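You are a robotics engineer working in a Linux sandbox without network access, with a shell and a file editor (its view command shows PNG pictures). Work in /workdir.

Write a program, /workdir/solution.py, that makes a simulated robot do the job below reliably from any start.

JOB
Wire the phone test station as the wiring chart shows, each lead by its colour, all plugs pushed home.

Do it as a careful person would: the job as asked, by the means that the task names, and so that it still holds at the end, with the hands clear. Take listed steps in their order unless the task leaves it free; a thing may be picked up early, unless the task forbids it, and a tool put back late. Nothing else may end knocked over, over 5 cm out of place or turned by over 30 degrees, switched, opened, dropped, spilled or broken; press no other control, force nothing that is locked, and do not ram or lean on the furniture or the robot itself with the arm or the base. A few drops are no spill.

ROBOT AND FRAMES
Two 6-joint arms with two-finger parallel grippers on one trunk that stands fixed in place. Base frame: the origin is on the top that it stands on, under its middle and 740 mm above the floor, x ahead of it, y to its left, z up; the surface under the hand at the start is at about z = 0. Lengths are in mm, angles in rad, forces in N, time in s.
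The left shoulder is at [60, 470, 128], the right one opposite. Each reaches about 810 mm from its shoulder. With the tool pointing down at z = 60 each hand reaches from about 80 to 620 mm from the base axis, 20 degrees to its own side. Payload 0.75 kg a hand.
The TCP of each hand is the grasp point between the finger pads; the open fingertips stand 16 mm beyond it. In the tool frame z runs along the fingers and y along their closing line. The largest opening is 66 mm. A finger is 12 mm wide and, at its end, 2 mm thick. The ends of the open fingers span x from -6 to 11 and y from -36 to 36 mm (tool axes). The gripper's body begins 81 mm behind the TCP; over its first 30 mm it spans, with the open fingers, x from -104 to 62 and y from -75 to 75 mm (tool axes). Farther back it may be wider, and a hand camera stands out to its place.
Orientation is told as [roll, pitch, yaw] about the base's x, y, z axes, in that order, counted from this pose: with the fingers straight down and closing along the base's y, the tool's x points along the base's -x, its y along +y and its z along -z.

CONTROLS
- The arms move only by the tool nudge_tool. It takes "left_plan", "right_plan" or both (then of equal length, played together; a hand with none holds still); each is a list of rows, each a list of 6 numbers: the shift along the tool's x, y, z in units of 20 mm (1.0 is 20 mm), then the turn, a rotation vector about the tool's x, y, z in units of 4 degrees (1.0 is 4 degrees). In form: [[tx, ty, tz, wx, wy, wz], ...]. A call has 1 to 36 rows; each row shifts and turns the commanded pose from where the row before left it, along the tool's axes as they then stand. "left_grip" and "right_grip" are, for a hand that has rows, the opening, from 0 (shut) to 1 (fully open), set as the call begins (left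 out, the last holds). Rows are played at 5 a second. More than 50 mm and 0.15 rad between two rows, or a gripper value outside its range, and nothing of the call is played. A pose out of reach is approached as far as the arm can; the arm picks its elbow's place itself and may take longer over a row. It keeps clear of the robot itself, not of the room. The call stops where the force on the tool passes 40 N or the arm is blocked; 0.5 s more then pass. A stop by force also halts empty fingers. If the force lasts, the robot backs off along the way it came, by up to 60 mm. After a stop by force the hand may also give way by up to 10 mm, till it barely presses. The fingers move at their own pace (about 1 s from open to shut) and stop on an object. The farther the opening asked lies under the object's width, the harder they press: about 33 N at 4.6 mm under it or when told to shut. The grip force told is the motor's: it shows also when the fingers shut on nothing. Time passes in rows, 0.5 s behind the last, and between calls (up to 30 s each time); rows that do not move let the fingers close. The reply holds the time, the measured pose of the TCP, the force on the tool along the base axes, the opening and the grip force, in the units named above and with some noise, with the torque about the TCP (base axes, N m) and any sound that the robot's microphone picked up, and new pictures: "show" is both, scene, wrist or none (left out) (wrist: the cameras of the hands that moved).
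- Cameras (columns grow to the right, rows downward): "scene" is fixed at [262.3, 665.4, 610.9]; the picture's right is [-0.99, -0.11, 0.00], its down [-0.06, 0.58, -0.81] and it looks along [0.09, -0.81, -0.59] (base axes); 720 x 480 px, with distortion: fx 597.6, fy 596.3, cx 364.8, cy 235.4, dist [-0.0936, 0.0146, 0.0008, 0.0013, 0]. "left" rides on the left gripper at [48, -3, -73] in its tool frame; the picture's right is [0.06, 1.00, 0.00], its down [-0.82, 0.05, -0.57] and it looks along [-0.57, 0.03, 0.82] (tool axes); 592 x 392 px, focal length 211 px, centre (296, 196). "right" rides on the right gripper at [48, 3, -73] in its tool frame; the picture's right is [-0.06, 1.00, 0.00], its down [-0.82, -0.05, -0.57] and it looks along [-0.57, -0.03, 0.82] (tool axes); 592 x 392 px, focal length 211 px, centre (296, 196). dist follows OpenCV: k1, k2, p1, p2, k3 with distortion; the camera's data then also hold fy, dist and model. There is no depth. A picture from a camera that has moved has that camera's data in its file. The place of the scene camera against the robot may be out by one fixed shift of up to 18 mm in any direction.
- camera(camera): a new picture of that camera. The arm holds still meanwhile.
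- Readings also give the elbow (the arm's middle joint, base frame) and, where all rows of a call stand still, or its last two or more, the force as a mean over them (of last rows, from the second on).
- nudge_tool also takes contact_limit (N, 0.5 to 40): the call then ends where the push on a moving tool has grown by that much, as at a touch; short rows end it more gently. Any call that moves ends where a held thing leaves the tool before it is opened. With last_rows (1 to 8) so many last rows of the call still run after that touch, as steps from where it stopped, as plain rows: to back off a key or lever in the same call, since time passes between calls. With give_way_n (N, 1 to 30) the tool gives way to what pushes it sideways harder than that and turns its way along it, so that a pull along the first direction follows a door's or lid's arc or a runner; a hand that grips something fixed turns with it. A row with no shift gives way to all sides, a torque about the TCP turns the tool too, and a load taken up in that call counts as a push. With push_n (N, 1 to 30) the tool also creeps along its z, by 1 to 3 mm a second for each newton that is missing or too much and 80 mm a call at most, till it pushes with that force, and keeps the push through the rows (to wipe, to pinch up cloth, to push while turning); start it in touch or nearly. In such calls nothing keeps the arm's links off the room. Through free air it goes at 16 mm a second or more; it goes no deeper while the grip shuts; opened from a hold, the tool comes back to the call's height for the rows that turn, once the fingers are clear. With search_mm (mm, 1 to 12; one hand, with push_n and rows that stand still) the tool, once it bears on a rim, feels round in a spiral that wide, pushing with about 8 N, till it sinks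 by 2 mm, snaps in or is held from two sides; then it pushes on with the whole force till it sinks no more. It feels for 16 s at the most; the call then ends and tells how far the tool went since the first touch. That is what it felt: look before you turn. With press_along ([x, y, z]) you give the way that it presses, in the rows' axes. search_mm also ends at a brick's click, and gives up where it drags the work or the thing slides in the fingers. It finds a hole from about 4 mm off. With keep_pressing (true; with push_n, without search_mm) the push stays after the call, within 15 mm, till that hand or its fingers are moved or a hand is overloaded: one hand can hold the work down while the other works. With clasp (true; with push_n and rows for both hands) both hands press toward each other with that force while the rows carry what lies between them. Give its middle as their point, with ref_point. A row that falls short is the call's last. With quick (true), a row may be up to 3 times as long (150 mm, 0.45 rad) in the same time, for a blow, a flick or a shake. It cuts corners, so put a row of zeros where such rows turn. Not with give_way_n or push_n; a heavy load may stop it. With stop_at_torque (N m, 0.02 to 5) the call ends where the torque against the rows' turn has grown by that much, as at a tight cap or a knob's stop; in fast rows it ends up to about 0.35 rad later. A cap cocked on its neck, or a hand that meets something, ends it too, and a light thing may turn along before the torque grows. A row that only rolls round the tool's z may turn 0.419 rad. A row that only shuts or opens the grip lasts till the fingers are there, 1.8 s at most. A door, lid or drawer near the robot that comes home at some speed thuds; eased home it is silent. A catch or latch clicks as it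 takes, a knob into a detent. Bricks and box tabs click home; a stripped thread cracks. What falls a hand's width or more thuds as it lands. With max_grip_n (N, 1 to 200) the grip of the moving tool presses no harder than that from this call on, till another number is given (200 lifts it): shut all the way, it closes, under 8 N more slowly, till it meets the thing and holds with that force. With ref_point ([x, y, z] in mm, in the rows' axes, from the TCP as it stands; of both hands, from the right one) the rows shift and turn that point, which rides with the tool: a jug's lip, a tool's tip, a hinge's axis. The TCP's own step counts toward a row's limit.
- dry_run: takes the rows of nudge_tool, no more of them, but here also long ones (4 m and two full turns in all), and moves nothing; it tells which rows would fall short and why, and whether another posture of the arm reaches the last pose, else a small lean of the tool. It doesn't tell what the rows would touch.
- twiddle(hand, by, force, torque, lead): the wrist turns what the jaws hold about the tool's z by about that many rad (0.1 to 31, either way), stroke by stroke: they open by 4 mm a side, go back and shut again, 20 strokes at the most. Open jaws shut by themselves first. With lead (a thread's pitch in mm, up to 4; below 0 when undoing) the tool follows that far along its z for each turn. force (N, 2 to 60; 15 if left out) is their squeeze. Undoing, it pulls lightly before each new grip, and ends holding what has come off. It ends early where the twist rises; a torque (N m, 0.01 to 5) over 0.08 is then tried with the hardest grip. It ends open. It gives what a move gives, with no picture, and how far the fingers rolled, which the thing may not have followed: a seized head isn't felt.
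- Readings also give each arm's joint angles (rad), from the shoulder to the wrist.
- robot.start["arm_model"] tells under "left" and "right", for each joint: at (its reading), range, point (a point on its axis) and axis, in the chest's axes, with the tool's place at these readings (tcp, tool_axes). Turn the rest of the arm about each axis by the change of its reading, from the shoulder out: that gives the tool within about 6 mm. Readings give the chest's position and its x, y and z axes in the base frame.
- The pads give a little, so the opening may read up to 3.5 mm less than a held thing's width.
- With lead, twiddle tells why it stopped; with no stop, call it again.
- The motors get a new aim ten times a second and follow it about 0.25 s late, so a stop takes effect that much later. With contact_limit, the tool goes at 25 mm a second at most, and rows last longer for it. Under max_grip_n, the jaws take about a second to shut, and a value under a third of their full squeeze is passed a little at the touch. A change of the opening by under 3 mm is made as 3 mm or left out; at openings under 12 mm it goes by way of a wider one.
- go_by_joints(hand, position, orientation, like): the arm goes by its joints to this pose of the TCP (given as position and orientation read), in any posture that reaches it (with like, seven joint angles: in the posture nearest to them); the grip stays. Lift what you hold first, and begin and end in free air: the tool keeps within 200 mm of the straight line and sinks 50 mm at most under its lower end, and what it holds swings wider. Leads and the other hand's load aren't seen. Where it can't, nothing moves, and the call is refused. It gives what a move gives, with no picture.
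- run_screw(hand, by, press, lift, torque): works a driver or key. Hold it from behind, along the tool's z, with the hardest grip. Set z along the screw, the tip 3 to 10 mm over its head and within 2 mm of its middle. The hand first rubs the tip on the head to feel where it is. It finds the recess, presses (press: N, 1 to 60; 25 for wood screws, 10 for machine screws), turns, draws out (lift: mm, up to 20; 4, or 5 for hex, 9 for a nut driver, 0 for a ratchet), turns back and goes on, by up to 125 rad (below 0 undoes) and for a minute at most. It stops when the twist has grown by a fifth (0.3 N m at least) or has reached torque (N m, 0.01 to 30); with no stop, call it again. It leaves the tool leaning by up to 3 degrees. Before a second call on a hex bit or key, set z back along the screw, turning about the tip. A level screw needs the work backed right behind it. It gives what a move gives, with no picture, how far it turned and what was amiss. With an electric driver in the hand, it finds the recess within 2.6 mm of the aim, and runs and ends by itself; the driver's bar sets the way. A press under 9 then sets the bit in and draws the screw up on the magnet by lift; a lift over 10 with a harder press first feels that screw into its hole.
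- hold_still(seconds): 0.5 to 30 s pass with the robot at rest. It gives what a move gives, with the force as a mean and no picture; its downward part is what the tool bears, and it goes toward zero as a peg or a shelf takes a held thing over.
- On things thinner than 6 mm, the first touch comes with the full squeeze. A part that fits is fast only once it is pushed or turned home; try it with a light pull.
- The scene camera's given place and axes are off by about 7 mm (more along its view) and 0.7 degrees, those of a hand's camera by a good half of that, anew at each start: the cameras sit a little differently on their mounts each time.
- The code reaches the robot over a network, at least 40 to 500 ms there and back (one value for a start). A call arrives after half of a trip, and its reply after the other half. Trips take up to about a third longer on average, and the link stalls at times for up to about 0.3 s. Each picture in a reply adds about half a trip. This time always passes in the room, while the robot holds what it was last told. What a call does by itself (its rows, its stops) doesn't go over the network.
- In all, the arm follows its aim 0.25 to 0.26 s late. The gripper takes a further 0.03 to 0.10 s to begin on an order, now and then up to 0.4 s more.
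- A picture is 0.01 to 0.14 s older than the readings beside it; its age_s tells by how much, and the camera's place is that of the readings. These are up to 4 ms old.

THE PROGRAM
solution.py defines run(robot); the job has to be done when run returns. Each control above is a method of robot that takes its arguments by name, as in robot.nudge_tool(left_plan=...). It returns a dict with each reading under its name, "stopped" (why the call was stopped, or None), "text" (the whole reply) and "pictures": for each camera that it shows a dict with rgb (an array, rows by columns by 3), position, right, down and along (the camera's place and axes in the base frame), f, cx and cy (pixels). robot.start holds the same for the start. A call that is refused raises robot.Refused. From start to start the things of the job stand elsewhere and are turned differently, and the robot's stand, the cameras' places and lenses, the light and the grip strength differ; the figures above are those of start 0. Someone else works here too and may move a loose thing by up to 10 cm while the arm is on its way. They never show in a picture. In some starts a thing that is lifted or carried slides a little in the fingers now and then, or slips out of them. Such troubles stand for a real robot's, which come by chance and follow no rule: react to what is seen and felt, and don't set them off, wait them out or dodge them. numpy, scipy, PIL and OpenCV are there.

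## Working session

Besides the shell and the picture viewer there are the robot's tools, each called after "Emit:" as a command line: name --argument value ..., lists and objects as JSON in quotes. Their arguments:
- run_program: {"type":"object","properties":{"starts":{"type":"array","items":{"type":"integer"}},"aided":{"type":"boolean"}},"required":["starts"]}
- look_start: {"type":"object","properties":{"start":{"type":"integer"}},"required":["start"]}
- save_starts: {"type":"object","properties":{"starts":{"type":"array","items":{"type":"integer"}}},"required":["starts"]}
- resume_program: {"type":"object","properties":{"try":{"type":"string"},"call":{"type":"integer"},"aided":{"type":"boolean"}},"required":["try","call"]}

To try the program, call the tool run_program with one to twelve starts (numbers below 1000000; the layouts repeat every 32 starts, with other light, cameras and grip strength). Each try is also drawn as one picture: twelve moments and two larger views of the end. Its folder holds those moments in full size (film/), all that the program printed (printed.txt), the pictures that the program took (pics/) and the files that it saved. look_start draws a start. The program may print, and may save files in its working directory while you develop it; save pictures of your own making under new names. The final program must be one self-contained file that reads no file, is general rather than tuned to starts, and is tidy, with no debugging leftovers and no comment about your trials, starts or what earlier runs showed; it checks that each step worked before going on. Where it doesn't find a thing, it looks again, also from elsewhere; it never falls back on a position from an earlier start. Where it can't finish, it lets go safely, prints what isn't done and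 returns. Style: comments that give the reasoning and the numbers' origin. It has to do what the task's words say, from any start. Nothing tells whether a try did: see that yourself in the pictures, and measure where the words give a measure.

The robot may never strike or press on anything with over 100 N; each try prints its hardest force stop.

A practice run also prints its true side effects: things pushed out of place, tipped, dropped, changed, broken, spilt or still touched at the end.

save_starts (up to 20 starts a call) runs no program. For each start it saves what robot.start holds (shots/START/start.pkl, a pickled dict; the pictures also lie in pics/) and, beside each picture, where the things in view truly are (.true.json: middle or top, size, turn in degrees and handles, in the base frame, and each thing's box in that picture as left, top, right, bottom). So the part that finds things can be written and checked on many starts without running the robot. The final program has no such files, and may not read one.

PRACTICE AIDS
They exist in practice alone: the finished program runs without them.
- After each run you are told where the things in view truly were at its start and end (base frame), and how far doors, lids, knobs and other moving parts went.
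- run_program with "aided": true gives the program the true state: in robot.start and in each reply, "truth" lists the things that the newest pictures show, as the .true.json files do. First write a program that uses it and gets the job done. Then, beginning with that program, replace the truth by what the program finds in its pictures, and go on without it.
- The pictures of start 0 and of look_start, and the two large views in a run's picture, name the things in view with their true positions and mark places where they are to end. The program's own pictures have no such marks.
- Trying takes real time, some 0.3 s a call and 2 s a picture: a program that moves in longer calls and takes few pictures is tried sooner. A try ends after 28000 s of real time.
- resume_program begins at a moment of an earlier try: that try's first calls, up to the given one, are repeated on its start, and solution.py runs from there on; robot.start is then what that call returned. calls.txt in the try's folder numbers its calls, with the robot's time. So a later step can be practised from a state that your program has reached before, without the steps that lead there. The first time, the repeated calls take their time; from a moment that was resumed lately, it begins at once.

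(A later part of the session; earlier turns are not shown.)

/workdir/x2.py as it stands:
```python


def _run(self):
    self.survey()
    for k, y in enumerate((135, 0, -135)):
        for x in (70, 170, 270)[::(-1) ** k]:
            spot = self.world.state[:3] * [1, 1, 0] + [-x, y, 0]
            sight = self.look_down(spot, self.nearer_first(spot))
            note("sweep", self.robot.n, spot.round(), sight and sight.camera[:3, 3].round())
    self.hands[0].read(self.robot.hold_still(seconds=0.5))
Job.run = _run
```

Emit:
run_program --starts '[12,13,17,22,23,24,26,27,28,29,31,14]' --aided true

```text
start 12: the program crashed; ended at 0 s after 1 calls; force stops 0; side effects: none; picture: runs/025_start12/film.png
truly, at the start (base frame, mm): yellow test lead middle [269.0, 45.0, 3.0]; wide yellow plug middle [385.0, 6.0, 5.0], turned -126.0 degrees; narrow yellow plug middle [342.0, -50.0, 4.0], turned -125.0 degrees; black test lead middle [278.0, 125.0, 3.0]; wide black plug middle [368.0, 205.0, 5.0], turned -65.0 degrees; narrow black plug middle [398.0, 142.0, 4.0], turned -65.0 degrees; red test lead middle [165.0, -195.0, 2.0]; wide red plug middle [281.0, -231.0, 5.0], turned -124.0 degrees; narrow red plug middle [240.0, -289.0, 4.0], turned -124.0 degrees; blue test lead middle [217.0, -77.0, 2.0]; wide blue plug middle [335.0, -103.0, 5.0], turned -119.0 degrees; narrow blue plug middle [300.0, -164.0, 4.0], turned -119.0 degrees; wiring chart middle [667.0, -74.0, 162.0], turned -91.0 degrees
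truly, at the end (base frame, mm): yellow test lead middle [269.0, 45.0, 3.0]; wide yellow plug middle [385.0, 6.0, 5.0], turned -126.0 degrees; narrow yellow plug middle [342.0, -50.0, 4.0], turned -125.0 degrees; black test lead middle [278.0, 125.0, 3.0]; wide black plug middle [368.0, 205.0, 5.0], turned -65.0 degrees; narrow black plug middle [398.0, 142.0, 4.0], turned -65.0 degrees; red test lead middle [165.0, -195.0, 2.0]; wide red plug middle [281.0, -231.0, 5.0], turned -124.0 degrees; narrow red plug middle [240.0, -289.0, 4.0], turned -124.0 degrees; blue test lead middle [217.0, -77.0, 2.0]; wide blue plug middle [335.0, -103.0, 5.0], turned -119.0 degrees; narrow blue plug middle [300.0, -164.0, 4.0], turned -119.0 degrees; wiring chart middle [667.0, -74.0, 162.0], turned -91.0 degrees
Traceback (most recent call last):
  File "solution.py", line 1790, in run
    _run(_Rec(robot))
    ~~~~^^^^^^^^^^^^^
  File "solution.py", line 1831, in _run
    self.survey()
    ~~~~~~~~~~~^^
  File "solution.py", line 1820, in f
    o = getattr(s._r, n)(**k); s.n += 1; s._put(n, k, o); return o
Refused: no such method

start 13: the program crashed; ended at 0 s after 1 calls; force stops 0; side effects: none; picture: runs/025_start13/film.png
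truly, at the start (base frame, mm): yellow test lead middle [147.0, 3.0, 2.0]; wide yellow plug middle [236.0, 86.0, 5.0], turned -64.0 degrees; narrow yellow plug middle [266.0, 23.0, 4.0], turned -64.0 degrees; black test lead middle [143.0, 205.0, 2.0]; wide black plug middle [245.0, 271.0, 5.0], turned -74.0 degrees; narrow black plug middle [263.0, 203.0, 4.0], turned -74.0 degrees; red test lead middle [183.0, -148.0, 3.0]; wide red plug middle [301.0, -187.0, 5.0], turned -121.0 degrees; narrow red plug middle [256.0, -238.0, 4.0], turned -125.0 degrees; blue test lead middle [185.0, -85.0, 3.0]; wide blue plug middle [308.0, -65.0, 5.0], turned -97.0 degrees; narrow blue plug middle [293.0, -128.0, 4.0], turned -95.0 degrees; wiring chart middle [550.0, 73.0, 162.0], turned -92.0 degrees; yellow cloth middle [282.0, 623.0, 25.0], its own corners [[323.0, 511.0, 3.0], [307.0, 619.0, 11.0], [169.0, 698.0, 3.0], [367.0, 687.0, 3.0]], 27% lying open
truly, at the end (base frame, mm): yellow test lead middle [147.0, 3.0, 2.0]; wide yellow plug middle [236.0, 86.0, 5.0], turned -64.0 degrees; narrow yellow plug middle [266.0, 23.0, 4.0], turned -64.0 degrees; black test lead middle [143.0, 205.0, 2.0]; wide black plug middle [245.0, 271.0, 5.0], turned -74.0 degrees; narrow black plug middle [263.0, 203.0, 4.0], turned -74.0 degrees; red test lead middle [183.0, -148.0, 3.0]; wide red plug middle [301.0, -187.0, 5.0], turned -121.0 degrees; narrow red plug middle [256.0, -238.0, 4.0], turned -125.0 degrees; blue test lead middle [185.0, -85.0, 3.0]; wide blue plug middle [308.0, -65.0, 5.0], turned -97.0 degrees; narrow blue plug middle [293.0, -128.0, 4.0], turned -95.0 degrees; wiring chart middle [550.0, 73.0, 162.0], turned -92.0 degrees; yellow cloth middle [282.0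, 623.0, 25.0], its own corners [[323.0, 511.0, 3.0], [307.0, 619.0, 11.0], [169.0, 698.0, 3.0], [367.0, 687.0, 3.0]], 27% lying open
Traceback (most recent call last):
  File "solution.py", line 1790, in run
    _run(_Rec(robot))
    ~~~~^^^^^^^^^^^^^
  File "solution.py", line 1831, in _run
    self.survey()
    ~~~~~~~~~~~^^
  File "solution.py", line 1820, in f
    o = getattr(s._r, n)(**k); s.n += 1; s._put(n, k, o); return o
Refused: no such method

start 17: the program crashed; ended at 0 s after 1 calls; force stops 0; side effects: none; picture: runs/025_start17/film.png
truly, at the start (base frame, mm): yellow test lead middle [231.0, 125.0, 3.0]; wide yellow plug middle [336.0, 96.0, 5.0], turned -125.0 degrees; narrow yellow plug middle [329.0, 44.0, 4.0], turned -119.0 degrees; black test lead middle [244.0, 202.0, 3.0]; wide black plug middle [368.0, 218.0, 5.0], turned -94.0 degrees; narrow black plug middle [351.0, 159.0, 4.0], turned -96.0 degrees; red test lead middle [171.0, -107.0, 2.0]; wide red plug middle [292.0, -93.0, 5.0], turned -100.0 degrees; narrow red plug middle [279.0, -161.0, 4.0], turned -100.0 degrees; blue test lead middle [232.0, -104.0, 3.0]; wide blue plug middle [324.0, -43.0, 5.0], turned -60.0 degrees; narrow blue plug middle [358.0, -105.0, 4.0], turned -60.0 degrees; wiring chart middle [670.0, -73.0, 162.0], turned -88.0 degrees
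truly, at the end (base frame, mm): yellow test lead middle [231.0, 125.0, 3.0]; wide yellow plug middle [336.0, 96.0, 5.0], turned -125.0 degrees; narrow yellow plug middle [329.0, 44.0, 4.0], turned -119.0 degrees; black test lead middle [244.0, 202.0, 3.0]; wide black plug middle [368.0, 218.0, 5.0], turned -94.0 degrees; narrow black plug middle [351.0, 159.0, 4.0], turned -96.0 degrees; red test lead middle [171.0, -107.0, 2.0]; wide red plug middle [292.0, -93.0, 5.0], turned -100.0 degrees; narrow red plug middle [279.0, -161.0, 4.0], turned -100.0 degrees; blue test lead middle [232.0, -104.0, 3.0]; wide blue plug middle [324.0, -43.0, 5.0], turned -60.0 degrees; narrow blue plug middle [358.0, -105.0, 4.0], turned -60.0 degrees; wiring chart middle [670.0, -73.0, 162.0], turned -88.0 degrees
Traceback (most recent call last):
  File "solution.py", line 1790, in run
    _run(_Rec(robot))
    ~~~~^^^^^^^^^^^^^
  File "solution.py", line 1831, in _run
    self.survey()
    ~~~~~~~~~~~^^
  File "solution.py", line 1820, in f
    o = getattr(s._r, n)(**k); s.n += 1; s._put(n, k, o); return o
Refused: no such method

start 22: the program crashed; ended at 0 s after 1 calls; force stops 0; side effects: none; picture: runs/025_start22/film.png
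truly, at the start (base frame, mm): yellow test lead middle [141.0, 118.0, 4.0]; wide yellow plug middle [243.0, 178.0, 5.0], turned -74.0 degrees; narrow yellow plug middle [261.0, 111.0, 4.0], turned -74.0 degrees; black test lead middle [111.0, 235.0, 2.0]; wide black plug middle [189.0, 328.0, 5.0], turned -56.0 degrees; narrow black plug middle [226.0, 269.0, 4.0], turned -56.0 degrees; red test lead middle [75.0, -163.0, 2.0]; wide red plug middle [193.0, -132.0, 5.0], turned -92.0 degrees; narrow red plug middle [189.0, -202.0, 4.0], turned -92.0 degrees; blue test lead middle [-13.0, 131.0, 2.0]; wide blue plug middle [108.0, 129.0, 5.0], turned -108.0 degrees; narrow blue plug middle [86.0, 62.0, 4.0], turned -108.0 degrees; wiring chart middle [527.0, 144.0, 162.0], turned -92.0 degrees; power bank shell middle [215.0, -825.0, 17.0], turned 0.0 degrees
truly, at the end (base frame, mm): yellow test lead middle [141.0, 118.0, 4.0]; wide yellow plug middle [243.0, 178.0, 5.0], turned -74.0 degrees; narrow yellow plug middle [261.0, 111.0, 4.0], turned -74.0 degrees; black test lead middle [111.0, 235.0, 2.0]; wide black plug middle [189.0, 328.0, 5.0], turned -56.0 degrees; narrow black plug middle [226.0, 269.0, 4.0], turned -56.0 degrees; red test lead middle [75.0, -163.0, 2.0]; wide red plug middle [193.0, -132.0, 5.0], turned -92.0 degrees; narrow red plug middle [189.0, -202.0, 4.0], turned -92.0 degrees; blue test lead middle [-13.0, 131.0, 2.0]; wide blue plug middle [108.0, 129.0, 5.0], turned -108.0 degrees; narrow blue plug middle [86.0, 62.0, 4.0], turned -108.0 degrees; wiring chart middle [527.0, 144.0, 162.0], turned -92.0 degrees; power bank shell middle [215.0, -825.0, 17.0], turned 0.0 degrees
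Traceback (most recent call last):
  File "solution.py", line 1790, in run
    _run(_Rec(robot))
    ~~~~^^^^^^^^^^^^^
  File "solution.py", line 1831, in _run
    self.survey()
    ~~~~~~~~~~~^^
  File "solution.py", line 1820, in f
    o = getattr(s._r, n)(**k); s.n += 1; s._put(n, k, o); return o
Refused: no such method

start 23: the program crashed; ended at 0 s after 1 calls; force stops 0; side effects: none; picture: runs/025_start23/film.png
truly, at the start (base frame, mm): yellow test lead middle [64.0, 101.0, 3.0]; wide yellow plug middle [184.0, 77.0, 5.0], turned -118.0 degrees; narrow yellow plug middle [148.0, 16.0, 5.0], turned -118.0 degrees; black test lead middle [108.0, 192.0, 2.0]; wide black plug middle [229.0, 202.0, 5.0], turned -102.0 degrees; narrow black plug middle [213.0, 134.0, 4.0], turned -102.0 degrees; red test lead middle [83.0, -267.0, 2.0]; wide red plug middle [164.0, -177.0, 5.0], turned -59.0 degrees; narrow red plug middle [199.0, -237.0, 4.0], turned -59.0 degrees; blue test lead middle [156.0, 9.0, 2.0]; wide blue plug middle [278.0, 10.0, 5.0], turned -107.0 degrees; narrow blue plug middle [256.0, -57.0, 4.0], turned -107.0 degrees; wiring chart middle [515.0, 5.0, 162.0], turned -95.0 degrees
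truly, at the end (base frame, mm): yellow test lead middle [64.0, 101.0, 3.0]; wide yellow plug middle [184.0, 77.0, 5.0], turned -118.0 degrees; narrow yellow plug middle [148.0, 16.0, 5.0], turned -118.0 degrees; black test lead middle [108.0, 192.0, 2.0]; wide black plug middle [229.0, 202.0, 5.0], turned -102.0 degrees; narrow black plug middle [213.0, 134.0, 4.0], turned -102.0 degrees; red test lead middle [83.0, -267.0, 2.0]; wide red plug middle [164.0, -177.0, 5.0], turned -59.0 degrees; narrow red plug middle [199.0, -237.0, 4.0], turned -59.0 degrees; blue test lead middle [156.0, 9.0, 2.0]; wide blue plug middle [278.0, 10.0, 5.0], turned -107.0 degrees; narrow blue plug middle [256.0, -57.0, 4.0], turned -107.0 degrees; wiring chart middle [515.0, 5.0, 162.0], turned -95.0 degrees
Traceback (most recent call last):
  File "solution.py", line 1790, in run
    _run(_Rec(robot))
    ~~~~^^^^^^^^^^^^^
  File "solution.py", line 1831, in _run
    self.survey()
    ~~~~~~~~~~~^^
  File "solution.py", line 1820, in f
    o = getattr(s._r, n)(**k); s.n += 1; s._put(n, k, o); return o
Refused: no such method

start 24: the program crashed; ended at 0 s after 1 calls; force stops 0; side effects: none; picture: runs/025_start24/film.png
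truly, at the start (base frame, mm): yellow test lead middle [252.0, 36.0, 3.0]; wide yellow plug middle [330.0, 130.0, 5.0], turned -57.0 degrees; narrow yellow plug middle [368.0, 71.0, 4.0], turned -57.0 degrees; black test lead middle [243.0, 307.0, 2.0]; wide black plug middle [360.0, 269.0, 5.0], turned -125.0 degrees; narrow black plug middle [317.0, 214.0, 4.0], turned -125.0 degrees; red test lead middle [204.0, -233.0, 2.0]; wide red plug middle [286.0, -143.0, 5.0], turned -59.0 degrees; narrow red plug middle [321.0, -204.0, 4.0], turned -59.0 degrees; blue test lead middle [272.0, -54.0, 4.0]; wide blue plug middle [363.0, -6.0, 5.0], turned -60.0 degrees; narrow blue plug middle [397.0, -67.0, 4.0], turned -60.0 degrees; wiring chart middle [659.0, 72.0, 162.0], turned -92.0 degrees
truly, at the end (base frame, mm): yellow test lead middle [252.0, 36.0, 3.0]; wide yellow plug middle [330.0, 130.0, 5.0], turned -57.0 degrees; narrow yellow plug middle [368.0, 71.0, 4.0], turned -57.0 degrees; black test lead middle [243.0, 307.0, 2.0]; wide black plug middle [360.0, 269.0, 5.0], turned -125.0 degrees; narrow black plug middle [317.0, 214.0, 4.0], turned -125.0 degrees; red test lead middle [204.0, -233.0, 2.0]; wide red plug middle [286.0, -143.0, 5.0], turned -59.0 degrees; narrow red plug middle [321.0, -204.0, 4.0], turned -59.0 degrees; blue test lead middle [272.0, -54.0, 4.0]; wide blue plug middle [363.0, -6.0, 5.0], turned -60.0 degrees; narrow blue plug middle [397.0, -67.0, 4.0], turned -60.0 degrees; wiring chart middle [659.0, 72.0, 162.0], turned -92.0 degrees
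Traceback (most recent call last):
  File "solution.py", line 1790, in run
    _run(_Rec(robot))
    ~~~~^^^^^^^^^^^^^
  File "solution.py", line 1831, in _run
    self.survey()
    ~~~~~~~~~~~^^
  File "solution.py", line 1820, in f
    o = getattr(s._r, n)(**k); s.n += 1; s._put(n, k, o); return o
Refused: no such method

start 26: the program crashed; ended at 0 s after 1 calls; force stops 0; side effects: none; picture: runs/025_start26/film.png
truly, at the start (base frame, mm): yellow test lead middle [246.0, 4.0, 2.0]; wide yellow plug middle [333.0, 58.0, 5.0], turned -53.0 degrees; narrow yellow plug middle [374.0, 1.0, 4.0], turned -53.0 degrees; black test lead middle [217.0, 254.0, 2.0]; wide black plug middle [335.0, 225.0, 5.0], turned -121.0 degrees; narrow black plug middle [298.0, 165.0, 4.0], turned -121.0 degrees; red test lead middle [209.0, -231.0, 2.0]; wide red plug middle [327.0, -202.0, 5.0], turned -93.0 degrees; narrow red plug middle [322.0, -272.0, 4.0], turned -93.0 degrees; blue test lead middle [173.0, -58.0, 2.0]; wide blue plug middle [295.0, -62.0, 5.0], turned -109.0 degrees; narrow blue plug middle [271.0, -128.0, 4.0], turned -109.0 degrees; wiring chart middle [609.0, -51.0, 162.0], turned -87.0 degrees
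truly, at the end (base frame, mm): yellow test lead middle [246.0, 4.0, 2.0]; wide yellow plug middle [333.0, 58.0, 5.0], turned -53.0 degrees; narrow yellow plug middle [374.0, 1.0, 4.0], turned -53.0 degrees; black test lead middle [217.0, 254.0, 2.0]; wide black plug middle [335.0, 225.0, 5.0], turned -121.0 degrees; narrow black plug middle [298.0, 165.0, 4.0], turned -121.0 degrees; red test lead middle [209.0, -231.0, 2.0]; wide red plug middle [327.0, -202.0, 5.0], turned -93.0 degrees; narrow red plug middle [322.0, -272.0, 4.0], turned -93.0 degrees; blue test lead middle [173.0, -58.0, 2.0]; wide blue plug middle [295.0, -62.0, 5.0], turned -109.0 degrees; narrow blue plug middle [271.0, -128.0, 4.0], turned -109.0 degrees; wiring chart middle [609.0, -51.0, 162.0], turned -87.0 degrees
Traceback (most recent call last):
  File "solution.py", line 1790, in run
    _run(_Rec(robot))
    ~~~~^^^^^^^^^^^^^
  File "solution.py", line 1831, in _run
    self.survey()
    ~~~~~~~~~~~^^
  File "solution.py", line 1820, in f
    o = getattr(s._r, n)(**k); s.n += 1; s._put(n, k, o); return o
Refused: no such method

start 27: the program crashed; ended at 0 s after 1 calls; force stops 0; side effects: none; picture: runs/025_start27/film.png
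truly, at the start (base frame, mm): yellow test lead middle [134.0, 40.0, 2.0]; wide yellow plug middle [242.0, 97.0, 5.0], turned -79.0 degrees; narrow yellow plug middle [254.0, 28.0, 4.0], turned -79.0 degrees; black test lead middle [149.0, 189.0, 2.0]; wide black plug middle [265.0, 225.0, 5.0], turned -90.0 degrees; narrow black plug middle [264.0, 155.0, 4.0], turned -90.0 degrees; red test lead middle [116.0, -234.0, 3.0]; wide red plug middle [222.0, -208.0, 5.0], turned -96.0 degrees; narrow red plug middle [239.0, -258.0, 4.0], turned -93.0 degrees; blue test lead middle [141.0, -136.0, 2.0]; wide blue plug middle [215.0, -38.0, 5.0], turned -54.0 degrees; narrow blue plug middle [253.0, -97.0, 4.0], turned -54.0 degrees; wiring chart middle [551.0, 85.0, 162.0], turned -90.0 degrees; yellow cloth middle [282.0, 623.0, 25.0], its own corners [[323.0, 511.0, 3.0], [307.0, 619.0, 11.0], [169.0, 698.0, 3.0], [367.0, 687.0, 3.0]], 27% lying open
truly, at the end (base frame, mm): yellow test lead middle [134.0, 40.0, 2.0]; wide yellow plug middle [242.0, 97.0, 5.0], turned -79.0 degrees; narrow yellow plug middle [254.0, 28.0, 4.0], turned -79.0 degrees; black test lead middle [149.0, 189.0, 2.0]; wide black plug middle [265.0, 225.0, 5.0], turned -90.0 degrees; narrow black plug middle [264.0, 155.0, 4.0], turned -90.0 degrees; red test lead middle [116.0, -234.0, 3.0]; wide red plug middle [222.0, -208.0, 5.0], turned -96.0 degrees; narrow red plug middle [239.0, -258.0, 4.0], turned -93.0 degrees; blue test lead middle [141.0, -136.0, 2.0]; wide blue plug middle [215.0, -38.0, 5.0], turned -54.0 degrees; narrow blue plug middle [253.0, -97.0, 4.0], turned -54.0 degrees; wiring chart middle [551.0, 85.0, 162.0], turned -90.0 degrees; yellow cloth middle [282.0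, 623.0, 25.0], its own corners [[323.0, 511.0, 3.0], [307.0, 619.0, 11.0], [169.0, 698.0, 3.0], [367.0, 687.0, 3.0]], 27% lying open
Traceback (most recent call last):
  File "solution.py", line 1790, in run
    _run(_Rec(robot))
    ~~~~^^^^^^^^^^^^^
  File "solution.py", line 1831, in _run
    self.survey()
    ~~~~~~~~~~~^^
  File "solution.py", line 1820, in f
    o = getattr(s._r, n)(**k); s.n += 1; s._put(n, k, o); return o
Refused: no such method

start 28: the program crashed; ended at 0 s after 1 calls; force stops 0; side effects: none; picture: runs/025_start28/film.png
truly, at the start (base frame, mm): yellow test lead middle [203.0, 24.0, 2.0]; wide yellow plug middle [314.0, 58.0, 5.0], turned -82.0 degrees; narrow yellow plug middle [322.0, -11.0, 4.0], turned -82.0 degrees; black test lead middle [189.0, 231.0, 2.0]; wide black plug middle [310.0, 228.0, 5.0], turned -108.0 degrees; narrow black plug middle [287.0, 162.0, 4.0], turned -108.0 degrees; red test lead middle [181.0, -276.0, 2.0]; wide red plug middle [262.0, -185.0, 5.0], turned -59.0 degrees; narrow red plug middle [298.0, -246.0, 4.0], turned -59.0 degrees; blue test lead middle [108.0, -83.0, 2.0]; wide blue plug middle [212.0, -21.0, 5.0], turned -76.0 degrees; narrow blue plug middle [228.0, -89.0, 4.0], turned -76.0 degrees; wiring chart middle [614.0, 31.0, 162.0], turned -90.0 degrees
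truly, at the end (base frame, mm): yellow test lead middle [203.0, 24.0, 2.0]; wide yellow plug middle [314.0, 58.0, 5.0], turned -82.0 degrees; narrow yellow plug middle [322.0, -11.0, 4.0], turned -82.0 degrees; black test lead middle [189.0, 231.0, 2.0]; wide black plug middle [310.0, 228.0, 5.0], turned -108.0 degrees; narrow black plug middle [287.0, 162.0, 4.0], turned -108.0 degrees; red test lead middle [181.0, -276.0, 2.0]; wide red plug middle [262.0, -185.0, 5.0], turned -59.0 degrees; narrow red plug middle [298.0, -246.0, 4.0], turned -59.0 degrees; blue test lead middle [108.0, -83.0, 2.0]; wide blue plug middle [212.0, -21.0, 5.0], turned -76.0 degrees; narrow blue plug middle [228.0, -89.0, 4.0], turned -76.0 degrees; wiring chart middle [614.0, 31.0, 162.0], turned -90.0 degrees
Traceback (most recent call last):
  File "solution.py", line 1790, in run
    _run(_Rec(robot))
    ~~~~^^^^^^^^^^^^^
  File "solution.py", line 1831, in _run
    self.survey()
    ~~~~~~~~~~~^^
  File "solution.py", line 1820, in f
    o = getattr(s._r, n)(**k); s.n += 1; s._put(n, k, o); return o
Refused: no such method

start 29: the program crashed; ended at 0 s after 1 calls; force stops 0; side effects: none; picture: runs/025_start29/film.png
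truly, at the start (base frame, mm): yellow test lead middle [118.0, 81.0, 2.0]; wide yellow plug middle [235.0, 114.0, 5.0], turned -94.0 degrees; narrow yellow plug middle [232.0, 44.0, 4.0], turned -91.0 degrees; black test lead middle [131.0, 165.0, 2.0]; wide black plug middle [236.0, 224.0, 5.0], turned -77.0 degrees; narrow black plug middle [252.0, 156.0, 4.0], turned -79.0 degrees; red test lead middle [101.0, -133.0, 2.0]; wide red plug middle [201.0, -60.0, 5.0], turned -71.0 degrees; narrow red plug middle [219.0, -128.0, 4.0], turned -73.0 degrees; blue test lead middle [144.0, -58.0, 3.0]; wide blue plug middle [256.0, -15.0, 5.0], turned -85.0 degrees; narrow blue plug middle [262.0, -85.0, 4.0], turned -85.0 degrees; wiring chart middle [535.0, -21.0, 162.0], turned -93.0 degrees; yellow cloth middle [281.0, 623.0, 25.0], its own corners [[323.0, 511.0, 3.0], [307.0, 619.0, 11.0], [169.0, 698.0, 3.0], [367.0, 687.0, 3.0]], 27% lying open
truly, at the end (base frame, mm): yellow test lead middle [118.0, 81.0, 2.0]; wide yellow plug middle [235.0, 114.0, 5.0], turned -94.0 degrees; narrow yellow plug middle [232.0, 44.0, 4.0], turned -91.0 degrees; black test lead middle [131.0, 165.0, 2.0]; wide black plug middle [236.0, 224.0, 5.0], turned -77.0 degrees; narrow black plug middle [252.0, 156.0, 4.0], turned -79.0 degrees; red test lead middle [101.0, -133.0, 2.0]; wide red plug middle [201.0, -60.0, 5.0], turned -71.0 degrees; narrow red plug middle [219.0, -128.0, 4.0], turned -73.0 degrees; blue test lead middle [144.0, -58.0, 3.0]; wide blue plug middle [256.0, -15.0, 5.0], turned -85.0 degrees; narrow blue plug middle [262.0, -85.0, 4.0], turned -85.0 degrees; wiring chart middle [535.0, -21.0, 162.0], turned -93.0 degrees; yellow cloth middle [281.0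, 623.0, 25.0], its own corners [[323.0, 511.0, 3.0], [307.0, 619.0, 11.0], [169.0, 698.0, 3.0], [367.0, 687.0, 3.0]], 27% lying open
Traceback (most recent call last):
  File "solution.py", line 1790, in run
    _run(_Rec(robot))
    ~~~~^^^^^^^^^^^^^
  File "solution.py", line 1831, in _run
    self.survey()
    ~~~~~~~~~~~^^
  File "solution.py", line 1820, in f
    o = getattr(s._r, n)(**k); s.n += 1; s._put(n, k, o); return o
Refused: no such method

start 31: the program crashed; ended at 1 s after 1 calls; force stops 0; side effects: none; picture: runs/025_start31/film.png
truly, at the start (base frame, mm): yellow test lead middle [173.0, 52.0, 2.0]; wide yellow plug middle [294.0, 67.0, 5.0], turned -100.0 degrees; narrow yellow plug middle [281.0, -2.0, 4.0], turned -100.0 degrees; black test lead middle [173.0, 151.0, 2.0]; wide black plug middle [287.0, 195.0, 5.0], turned -86.0 degrees; narrow black plug middle [291.0, 125.0, 4.0], turned -86.0 degrees; red test lead middle [87.0, -132.0, 3.0]; wide red plug middle [203.0, -99.0, 5.0], turned -91.0 degrees; narrow red plug middle [202.0, -169.0, 4.0], turned -91.0 degrees; blue test lead middle [183.0, -98.0, 10.0]; wide blue plug middle [270.0, -46.0, 5.0], turned -64.0 degrees; narrow blue plug middle [300.0, -109.0, 4.0], turned -64.0 degrees; wiring chart middle [605.0, 54.0, 162.0], turned -87.0 degrees
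truly, at the end (base frame, mm): yellow test lead middle [173.0, 52.0, 2.0]; wide yellow plug middle [294.0, 67.0, 5.0], turned -100.0 degrees; narrow yellow plug middle [281.0, -2.0, 4.0], turned -100.0 degrees; black test lead middle [173.0, 151.0, 2.0]; wide black plug middle [287.0, 195.0, 5.0], turned -86.0 degrees; narrow black plug middle [291.0, 125.0, 4.0], turned -86.0 degrees; red test lead middle [87.0, -132.0, 3.0]; wide red plug middle [203.0, -99.0, 5.0], turned -91.0 degrees; narrow red plug middle [202.0, -169.0, 4.0], turned -91.0 degrees; blue test lead middle [183.0, -98.0, 10.0]; wide blue plug middle [270.0, -46.0, 5.0], turned -64.0 degrees; narrow blue plug middle [300.0, -109.0, 4.0], turned -64.0 degrees; wiring chart middle [605.0, 54.0, 162.0], turned -87.0 degrees
Traceback (most recent call last):
  File "solution.py", line 1790, in run
    _run(_Rec(robot))
    ~~~~^^^^^^^^^^^^^
  File "solution.py", line 1831, in _run
    self.survey()
    ~~~~~~~~~~~^^
  File "solution.py", line 1820, in f
    o = getattr(s._r, n)(**k); s.n += 1; s._put(n, k, o); return o
Refused: no such method

start 14: the program crashed; ended at 0 s after 1 calls; force stops 0; side effects: none; picture: runs/025_start14/film.png
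truly, at the start (base frame, mm): yellow test lead middle [129.0, 165.0, 2.0]; wide yellow plug middle [250.0, 145.0, 5.0], turned -110.0 degrees; narrow yellow plug middle [218.0, 85.0, 4.0], turned -117.0 degrees; black test lead middle [103.0, 294.0, 2.0]; wide black plug middle [239.0, 284.0, 5.0], turned -101.0 degrees; narrow black plug middle [183.0, 231.0, 4.0], turned -101.0 degrees; red test lead middle [108.0, -196.0, 2.0]; wide red plug middle [208.0, -127.0, 5.0], turned -72.0 degrees; narrow red plug middle [228.0, -194.0, 4.0], turned -72.0 degrees; blue test lead middle [196.0, 1.0, 2.0]; wide blue plug middle [315.0, -28.0, 5.0], turned -120.0 degrees; narrow blue plug middle [278.0, -87.0, 4.0], turned -120.0 degrees; wiring chart middle [575.0, 6.0, 162.0], turned -89.0 degrees
truly, at the end (base frame, mm): yellow test lead middle [129.0, 165.0, 2.0]; wide yellow plug middle [250.0, 145.0, 5.0], turned -110.0 degrees; narrow yellow plug middle [218.0, 85.0, 4.0], turned -117.0 degrees; black test lead middle [103.0, 294.0, 2.0]; wide black plug middle [239.0, 284.0, 5.0], turned -101.0 degrees; narrow black plug middle [183.0, 231.0, 4.0], turned -101.0 degrees; red test lead middle [108.0, -196.0, 2.0]; wide red plug middle [208.0, -127.0, 5.0], turned -72.0 degrees; narrow red plug middle [228.0, -194.0, 4.0], turned -72.0 degrees; blue test lead middle [196.0, 1.0, 2.0]; wide blue plug middle [315.0, -28.0, 5.0], turned -120.0 degrees; narrow blue plug middle [278.0, -87.0, 4.0], turned -120.0 degrees; wiring chart middle [575.0, 6.0, 162.0], turned -89.0 degrees
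Traceback (most recent call last):
  File "solution.py", line 1790, in run
    _run(_Rec(robot))
    ~~~~^^^^^^^^^^^^^
  File "solution.py", line 1831, in _run
    self.survey()
    ~~~~~~~~~~~^^
  File "solution.py", line 1820, in f
    o = getattr(s._r, n)(**k); s.n += 1; s._put(n, k, o); return o
Refused: no such method
```

```bash
cd /workdir && sed -i 's/_run/_sweep/' x2.py && cat src/*.py dev.py x2.py > solution.py && rm -rf runs/025_*
```

```text
(no output)
```

Emit:
run_program --starts '[12,13,17,22,23,31,11]' --aided true

```text
start 12: the program ran to its end; ended at 43 s after 16 calls; force stops 0; side effects: none; picture: runs/026_start12/film.png
truly, at the start (base frame, mm): yellow test lead middle [269.0, 45.0, 3.0]; wide yellow plug middle [385.0, 6.0, 5.0], turned -126.0 degrees; narrow yellow plug middle [342.0, -50.0, 4.0], turned -125.0 degrees; black test lead middle [278.0, 125.0, 3.0]; wide black plug middle [368.0, 205.0, 5.0], turned -65.0 degrees; narrow black plug middle [398.0, 142.0, 4.0], turned -65.0 degrees; red test lead middle [165.0, -195.0, 2.0]; wide red plug middle [281.0, -231.0, 5.0], turned -124.0 degrees; narrow red plug middle [240.0, -289.0, 4.0], turned -124.0 degrees; blue test lead middle [217.0, -77.0, 2.0]; wide blue plug middle [335.0, -103.0, 5.0], turned -119.0 degrees; narrow blue plug middle [300.0, -164.0, 4.0], turned -119.0 degrees; wiring chart middle [667.0, -74.0, 162.0], turned -91.0 degrees
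truly, at the end (base frame, mm): yellow test lead middle [269.0, 45.0, 3.0]; wide yellow plug middle [385.0, 6.0, 5.0], turned -126.0 degrees; narrow yellow plug middle [342.0, -50.0, 4.0], turned -125.0 degrees; black test lead middle [278.0, 125.0, 3.0]; wide black plug middle [368.0, 205.0, 5.0], turned -65.0 degrees; narrow black plug middle [398.0, 142.0, 4.0], turned -65.0 degrees; red test lead middle [165.0, -195.0, 2.0]; wide red plug middle [281.0, -231.0, 5.0], turned -124.0 degrees; narrow red plug middle [240.0, -289.0, 4.0], turned -124.0 degrees; blue test lead middle [217.0, -77.0, 2.0]; wide blue plug middle [335.0, -103.0, 5.0], turned -119.0 degrees; narrow blue plug middle [300.0, -164.0, 4.0], turned -119.0 degrees; yellow cloth middle [381.0, 523.0, 25.0], its own corners [[423.0, 411.0, 3.0], [407.0, 519.0, 11.0], [269.0, 598.0, 3.0], [467.0, 587.0, 3.0]], 27% lying open

start 13: the program ran to its end; ended at 40 s after 16 calls; force stops 0; side effects: none; picture: runs/026_start13/film.png
truly, at the start (base frame, mm): yellow test lead middle [147.0, 3.0, 2.0]; wide yellow plug middle [236.0, 86.0, 5.0], turned -64.0 degrees; narrow yellow plug middle [266.0, 23.0, 4.0], turned -64.0 degrees; black test lead middle [143.0, 205.0, 2.0]; wide black plug middle [245.0, 271.0, 5.0], turned -74.0 degrees; narrow black plug middle [263.0, 203.0, 4.0], turned -74.0 degrees; red test lead middle [183.0, -148.0, 3.0]; wide red plug middle [301.0, -187.0, 5.0], turned -121.0 degrees; narrow red plug middle [256.0, -238.0, 4.0], turned -125.0 degrees; blue test lead middle [185.0, -85.0, 3.0]; wide blue plug middle [308.0, -65.0, 5.0], turned -97.0 degrees; narrow blue plug middle [293.0, -128.0, 4.0], turned -95.0 degrees; wiring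 chart middle [550.0, 73.0, 162.0], turned -92.0 degrees; yellow cloth middle [282.0, 623.0, 25.0], its own corners [[323.0, 511.0, 3.0], [307.0, 619.0, 11.0], [169.0, 698.0, 3.0], [367.0, 687.0, 3.0]], 27% lying open
truly, at the end (base frame, mm): yellow test lead middle [147.0, 3.0, 2.0]; wide yellow plug middle [236.0, 86.0, 5.0], turned -64.0 degrees; narrow yellow plug middle [266.0, 23.0, 4.0], turned -64.0 degrees; black test lead middle [143.0, 205.0, 2.0]; wide black plug middle [245.0, 271.0, 5.0], turned -74.0 degrees; narrow black plug middle [263.0, 203.0, 4.0], turned -74.0 degrees; red test lead middle [183.0, -148.0, 3.0]; wide red plug middle [301.0, -187.0, 5.0], turned -121.0 degrees; narrow red plug middle [256.0, -238.0, 4.0], turned -125.0 degrees; blue test lead middle [185.0, -85.0, 3.0]; wide blue plug middle [308.0, -65.0, 5.0], turned -97.0 degrees; narrow blue plug middle [293.0, -128.0, 4.0], turned -95.0 degrees; yellow cloth middle [282.0, 623.0, 25.0], its own corners [[323.0, 511.0, 3.0], [307.0, 619.0, 11.0], [169.0, 698.0, 3.0], [367.0, 687.0, 3.0]], 27% lying open; wiring chart middle [550.0, 73.0, 162.0], turned -92.0 degrees

start 17: the program ran to its end; ended at 39 s after 16 calls; force stops 0; side effects: none; picture: runs/026_start17/film.png
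truly, at the start (base frame, mm): yellow test lead middle [231.0, 125.0, 3.0]; wide yellow plug middle [336.0, 96.0, 5.0], turned -125.0 degrees; narrow yellow plug middle [329.0, 44.0, 4.0], turned -119.0 degrees; black test lead middle [244.0, 202.0, 3.0]; wide black plug middle [368.0, 218.0, 5.0], turned -94.0 degrees; narrow black plug middle [351.0, 159.0, 4.0], turned -96.0 degrees; red test lead middle [171.0, -107.0, 2.0]; wide red plug middle [292.0, -93.0, 5.0], turned -100.0 degrees; narrow red plug middle [279.0, -161.0, 4.0], turned -100.0 degrees; blue test lead middle [232.0, -104.0, 3.0]; wide blue plug middle [324.0, -43.0, 5.0], turned -60.0 degrees; narrow blue plug middle [358.0, -105.0, 4.0], turned -60.0 degrees; wiring chart middle [670.0, -73.0, 162.0], turned -88.0 degrees
truly, at the end (base frame, mm): yellow test lead middle [231.0, 125.0, 3.0]; wide yellow plug middle [336.0, 96.0, 5.0], turned -125.0 degrees; narrow yellow plug middle [329.0, 44.0, 4.0], turned -119.0 degrees; black test lead middle [244.0, 202.0, 3.0]; wide black plug middle [368.0, 218.0, 5.0], turned -94.0 degrees; narrow black plug middle [351.0, 159.0, 4.0], turned -96.0 degrees; red test lead middle [171.0, -107.0, 2.0]; wide red plug middle [292.0, -93.0, 5.0], turned -100.0 degrees; narrow red plug middle [279.0, -161.0, 4.0], turned -100.0 degrees; blue test lead middle [232.0, -104.0, 3.0]; wide blue plug middle [324.0, -43.0, 5.0], turned -60.0 degrees; narrow blue plug middle [358.0, -105.0, 4.0], turned -60.0 degrees; yellow cloth middle [381.0, 573.0, 25.0], its own corners [[423.0, 461.0, 3.0], [407.0, 569.0, 11.0], [269.0, 648.0, 3.0], [467.0, 637.0, 3.0]], 27% lying open

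start 22: the program ran to its end; ended at 41 s after 16 calls; force stops 0; side effects: none; picture: runs/026_start22/film.png
truly, at the start (base frame, mm): yellow test lead middle [141.0, 118.0, 4.0]; wide yellow plug middle [243.0, 178.0, 5.0], turned -74.0 degrees; narrow yellow plug middle [261.0, 111.0, 4.0], turned -74.0 degrees; black test lead middle [111.0, 235.0, 2.0]; wide black plug middle [189.0, 328.0, 5.0], turned -56.0 degrees; narrow black plug middle [226.0, 269.0, 4.0], turned -56.0 degrees; red test lead middle [75.0, -163.0, 2.0]; wide red plug middle [193.0, -132.0, 5.0], turned -92.0 degrees; narrow red plug middle [189.0, -202.0, 4.0], turned -92.0 degrees; blue test lead middle [-13.0, 131.0, 2.0]; wide blue plug middle [108.0, 129.0, 5.0], turned -108.0 degrees; narrow blue plug middle [86.0, 62.0, 4.0], turned -108.0 degrees; wiring chart middle [527.0, 144.0, 162.0], turned -92.0 degrees; power bank shell middle [215.0, -825.0, 17.0], turned 0.0 degrees
truly, at the end (base frame, mm): yellow test lead middle [141.0, 118.0, 4.0]; wide yellow plug middle [243.0, 178.0, 5.0], turned -74.0 degrees; narrow yellow plug middle [261.0, 111.0, 4.0], turned -74.0 degrees; black test lead middle [111.0, 235.0, 2.0]; wide black plug middle [189.0, 328.0, 5.0], turned -56.0 degrees; narrow black plug middle [226.0, 269.0, 4.0], turned -56.0 degrees; red test lead middle [75.0, -163.0, 2.0]; wide red plug middle [193.0, -132.0, 5.0], turned -92.0 degrees; narrow red plug middle [189.0, -202.0, 4.0], turned -92.0 degrees; blue test lead middle [-13.0, 131.0, 2.0]; wide blue plug middle [108.0, 129.0, 5.0], turned -108.0 degrees; narrow blue plug middle [86.0, 62.0, 4.0], turned -108.0 degrees; yellow cloth middle [232.0, 673.0, 25.0],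 its own corners [[273.0, 561.0, 3.0], [257.0, 669.0, 11.0], [119.0, 748.0, 3.0], [317.0, 737.0, 3.0]], 27% lying open; wiring chart middle [527.0, 144.0, 162.0], turned -92.0 degrees

start 23: the program ran to its end; ended at 43 s after 16 calls; force stops 0; side effects: none; picture: runs/026_start23/film.png
truly, at the start (base frame, mm): yellow test lead middle [64.0, 101.0, 3.0]; wide yellow plug middle [184.0, 77.0, 5.0], turned -118.0 degrees; narrow yellow plug middle [148.0, 16.0, 5.0], turned -118.0 degrees; black test lead middle [108.0, 192.0, 2.0]; wide black plug middle [229.0, 202.0, 5.0], turned -102.0 degrees; narrow black plug middle [213.0, 134.0, 4.0], turned -102.0 degrees; red test lead middle [83.0, -267.0, 2.0]; wide red plug middle [164.0, -177.0, 5.0], turned -59.0 degrees; narrow red plug middle [199.0, -237.0, 4.0], turned -59.0 degrees; blue test lead middle [156.0, 9.0, 2.0]; wide blue plug middle [278.0, 10.0, 5.0], turned -107.0 degrees; narrow blue plug middle [256.0, -57.0, 4.0], turned -107.0 degrees; wiring chart middle [515.0, 5.0, 162.0], turned -95.0 degrees
truly, at the end (base frame, mm): yellow test lead middle [64.0, 101.0, 3.0]; wide yellow plug middle [184.0, 77.0, 5.0], turned -118.0 degrees; narrow yellow plug middle [148.0, 16.0, 5.0], turned -118.0 degrees; black test lead middle [108.0, 192.0, 2.0]; wide black plug middle [229.0, 202.0, 5.0], turned -102.0 degrees; narrow black plug middle [213.0, 134.0, 4.0], turned -102.0 degrees; red test lead middle [83.0, -267.0, 2.0]; wide red plug middle [164.0, -177.0, 5.0], turned -59.0 degrees; narrow red plug middle [199.0, -237.0, 4.0], turned -59.0 degrees; blue test lead middle [156.0, 9.0, 2.0]; wide blue plug middle [278.0, 10.0, 5.0], turned -107.0 degrees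; narrow blue plug middle [256.0, -57.0, 4.0], turned -107.0 degrees

start 31: the program ran to its end; ended at 47 s after 16 calls; force stops 0; side effects: none; picture: runs/026_start31/film.png
truly, at the start (base frame, mm): yellow test lead middle [173.0, 52.0, 2.0]; wide yellow plug middle [294.0, 67.0, 5.0], turned -100.0 degrees; narrow yellow plug middle [281.0, -2.0, 4.0], turned -100.0 degrees; black test lead middle [173.0, 151.0, 2.0]; wide black plug middle [287.0, 195.0, 5.0], turned -86.0 degrees; narrow black plug middle [291.0, 125.0, 4.0], turned -86.0 degrees; red test lead middle [87.0, -132.0, 3.0]; wide red plug middle [203.0, -99.0, 5.0], turned -91.0 degrees; narrow red plug middle [202.0, -169.0, 4.0], turned -91.0 degrees; blue test lead middle [183.0, -98.0, 10.0]; wide blue plug middle [270.0, -46.0, 5.0], turned -64.0 degrees; narrow blue plug middle [300.0, -109.0, 4.0], turned -64.0 degrees; wiring chart middle [605.0, 54.0, 162.0], turned -87.0 degrees
truly, at the end (base frame, mm): yellow test lead middle [173.0, 52.0, 2.0]; wide yellow plug middle [294.0, 67.0, 5.0], turned -100.0 degrees; narrow yellow plug middle [281.0, -2.0, 4.0], turned -100.0 degrees; black test lead middle [173.0, 151.0, 2.0]; wide black plug middle [287.0, 195.0, 5.0], turned -86.0 degrees; narrow black plug middle [291.0, 125.0, 4.0], turned -86.0 degrees; red test lead middle [87.0, -132.0, 3.0]; wide red plug middle [203.0, -99.0, 5.0], turned -91.0 degrees; narrow red plug middle [202.0, -169.0, 4.0], turned -91.0 degrees; blue test lead middle [183.0, -98.0, 10.0]; wide blue plug middle [270.0, -46.0, 5.0], turned -64.0 degrees; narrow blue plug middle [300.0, -109.0, 4.0], turned -64.0 degrees; yellow cloth middle [332.0, 573.0, 25.0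], its own corners [[373.0, 461.0, 3.0], [357.0, 569.0, 11.0], [219.0, 648.0, 3.0], [417.0, 637.0, 3.0]], 27% lying open

start 11: the program ran to its end; ended at 46 s after 16 calls; force stops 0; side effects: none; picture: runs/026_start11/film.png
truly, at the start (base frame, mm): yellow test lead middle [181.0, 160.0, 2.0]; wide yellow plug middle [297.0, 125.0, 5.0], turned -123.0 degrees; narrow yellow plug middle [258.0, 67.0, 4.0], turned -124.0 degrees; black test lead middle [135.0, 269.0, 2.0]; wide black plug middle [254.0, 295.0, 5.0], turned -94.0 degrees; narrow black plug middle [247.0, 225.0, 4.0], turned -94.0 degrees; red test lead middle [118.0, -177.0, 3.0]; wide red plug middle [236.0, -167.0, 5.0], turned -99.0 degrees; narrow red plug middle [229.0, -229.0, 4.0], turned -102.0 degrees; blue test lead middle [127.0, -91.0, 4.0]; wide blue plug middle [224.0, -19.0, 5.0], turned -69.0 degrees; narrow blue plug middle [248.0, -84.0, 4.0], turned -71.0 degrees; wiring chart middle [534.0, 56.0, 162.0], turned -90.0 degrees
truly, at the end (base frame, mm): yellow test lead middle [181.0, 160.0, 2.0]; wide yellow plug middle [297.0, 125.0, 5.0], turned -123.0 degrees; narrow yellow plug middle [258.0, 67.0, 4.0], turned -124.0 degrees; black test lead middle [135.0, 269.0, 2.0]; wide black plug middle [254.0, 295.0, 5.0], turned -94.0 degrees; narrow black plug middle [247.0, 225.0, 4.0], turned -94.0 degrees; red test lead middle [118.0, -177.0, 3.0]; wide red plug middle [236.0, -167.0, 5.0], turned -99.0 degrees; narrow red plug middle [229.0, -229.0, 4.0], turned -102.0 degrees; blue test lead middle [127.0, -91.0, 4.0]; wide blue plug middle [224.0, -19.0, 5.0], turned -69.0 degrees; narrow blue plug middle [248.0, -84.0, 4.0], turned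 -71.0 degrees; yellow cloth middle [282.0, 623.0, 25.0], its own corners [[323.0, 511.0, 3.0], [307.0, 619.0, 11.0], [169.0, 698.0, 3.0], [367.0, 687.0, 3.0]], 27% lying open
```

```bash
cd /workdir && cat runs/026_start23/notes.txt; python3 show.py 26 23 5-15; sed -n '/^class View/,/^class /p' src/b_shapes.py | head -75
```

```text
sweep 6 [221.  96.   0.] [209.  95. 180.]
sweep 7 [122.  98.   0.] [104.  99. 180.]
sweep 8 [22. 98.  0.] [ 92.  97. 180.]
sweep 10 [ 22. -37.   0.] [ 90. -72. 177.]
sweep 11 [122. -37.   0.] [108. -36. 179.]
sweep 12 [222. -38.   0.] [208. -37. 181.]
sweep 13 [ 221. -173.    0.] [ 205. -175.  180.]
sweep 14 [ 121. -173.    0.] [ 106. -173.  182.]
sweep 15 [  21. -173.    0.] [   5. -175.  178.]
class View:
    """A hand camera's picture, scaled so that the bench top is (1, 1, 1)."""

    def __init__(self, picture, free):
        self.f = picture["f"]
        self.centre = np.array([picture["cx"], picture["cy"]]) - 0.5
        self.free = free
        rgb = picture["rgb"].astype(np.float32)
        self.rgb = rgb / bench_colour(rgb, free)
        self.size = np.array(rgb.shape[1::-1])

    def project(self, points):
        """Pixels of points in the camera's frame."""
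        return self.centre + self.f * points[..., :2] / np.maximum(points[..., 2:], 1.0)

    def sample(self, pixels, image=None):
        flat = np.asarray(pixels, np.float32).reshape(-1, 2)
        padded = np.zeros((-(-len(flat) // 1024) * 1024 or 1024, 2), np.float32)
        padded[:len(flat)] = flat
        image = self.rgb if image is None else image
        values = cv2.remap(image, padded.reshape(-1, 1024, 2), None, cv2.INTER_LINEAR)
        return values.reshape((-1,) + image.shape[2:])[:len(flat)].reshape(pixels.shape[:-1] + image.shape[2:])

    def sees(self, pixels):
        return self.sample(pixels, self.free) > 0.99

    def without(self, mask):
        """The same picture, with more of it marked as covered."""
        view = copy.copy(self)
        view.free = self.free * (mask < 0.5)
        return view

    def outline(self, edges, pose):
        """The visible edge points of a model at this pose in the camera's frame: their rows,
        their places in the model, their pixels and the outward directions in the picture."""
        eye = -pose[:3, :3].T @ pose[:3, 3]
        points, first, second, flat = edges[:, :3], edges[:, 3:6], edges[:, 6:9], edges[:, 13] > 0
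        tangent = np.cross(first, second)
        ray = points - eye
        ray /= np.linalg.norm(ray, axis=1)[:, None]
        out = np.cross(tangent, ray)
        across = np.linalg.norm(out, axis=1)
        out *= (np.sign(np.sum(out * np.where(flat[:, None], second, first + second), 1))
                / np.maximum(across, 1e-6))[:, None]
        shown = np.where(flat, np.sum(first * ray, 1) < -0.15,
                         (np.sum(out * first, 1) > 0) & (np.sum(out * second, 1) > 0))
        points = points + edges[:, 9:10] * out
        seen = apply(pose, points)
        rows = np.flatnonzero(shown & (across > 0.2) & (seen[:, 2] > 20))
        points, seen = points[rows], seen[rows]
        pixels = self.project(seen)
        run = self.project(seen + tangent[rows] @ pose[:3, :3].T * 0.1) - pixels
        normals = run[:, ::-1] * [1, -1] / np.maximum(np.linalg.norm(run, axis=1), 1e-9)[:, None]
        outward = self.project(seen + out[rows] @ pose[:3, :3].T * 0.1) - pixels
        return rows, points, pixels, normals * np.sign(np.sum(normals * outward, 1))[:, None]

    def find_edges(self, pixels, normals, colours, reach, least=0.02):
        """For each point, the step in colour nearest to it along its normal: where it lies,
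        and whether there is one."""
        steps = np.arange(-reach - 1.5, reach + 1.6, 0.5)
        line = pixels[:, None] + normals[:, None] * steps[:, None]
        side = normals[:, None, ::-1] * [1, -1]
        profile = sum(self.sample(line + k * side) for k in (-1, 0, 1)) / 3
        profile = np.einsum("nsc,nc->ns", profile, colours)
        slope = (profile[:, :-4] - profile[:, 4:]) / 2
        steps = steps[2:-2]
        middle = slope[:, 1:-1]
        peaks = (middle >= slope[:, :-2]) & (middle > slope[:, 2:]) & self.sees(line)[:, 3:-3]
        merit = np.where(peaks, middle, 0) * np.exp(-0.5 * (steps[1:-1] / reach) ** 2 * 2)
        best = merit.argmax(1) + 1
        n = np.arange(len(pixels))
        before, top, after = slope[n, best - 1], slope[n, best], slope[n, best + 1]
        offset = steps[best] + 0.25 * (before - after) / np.minimum(before - 2 * top + after, -1e-6)
        found = (merit.max(1, initial=0) > 0) & (top > least) & self.sees(pixels)
        return pixels + normals * offset[:, None], found
```

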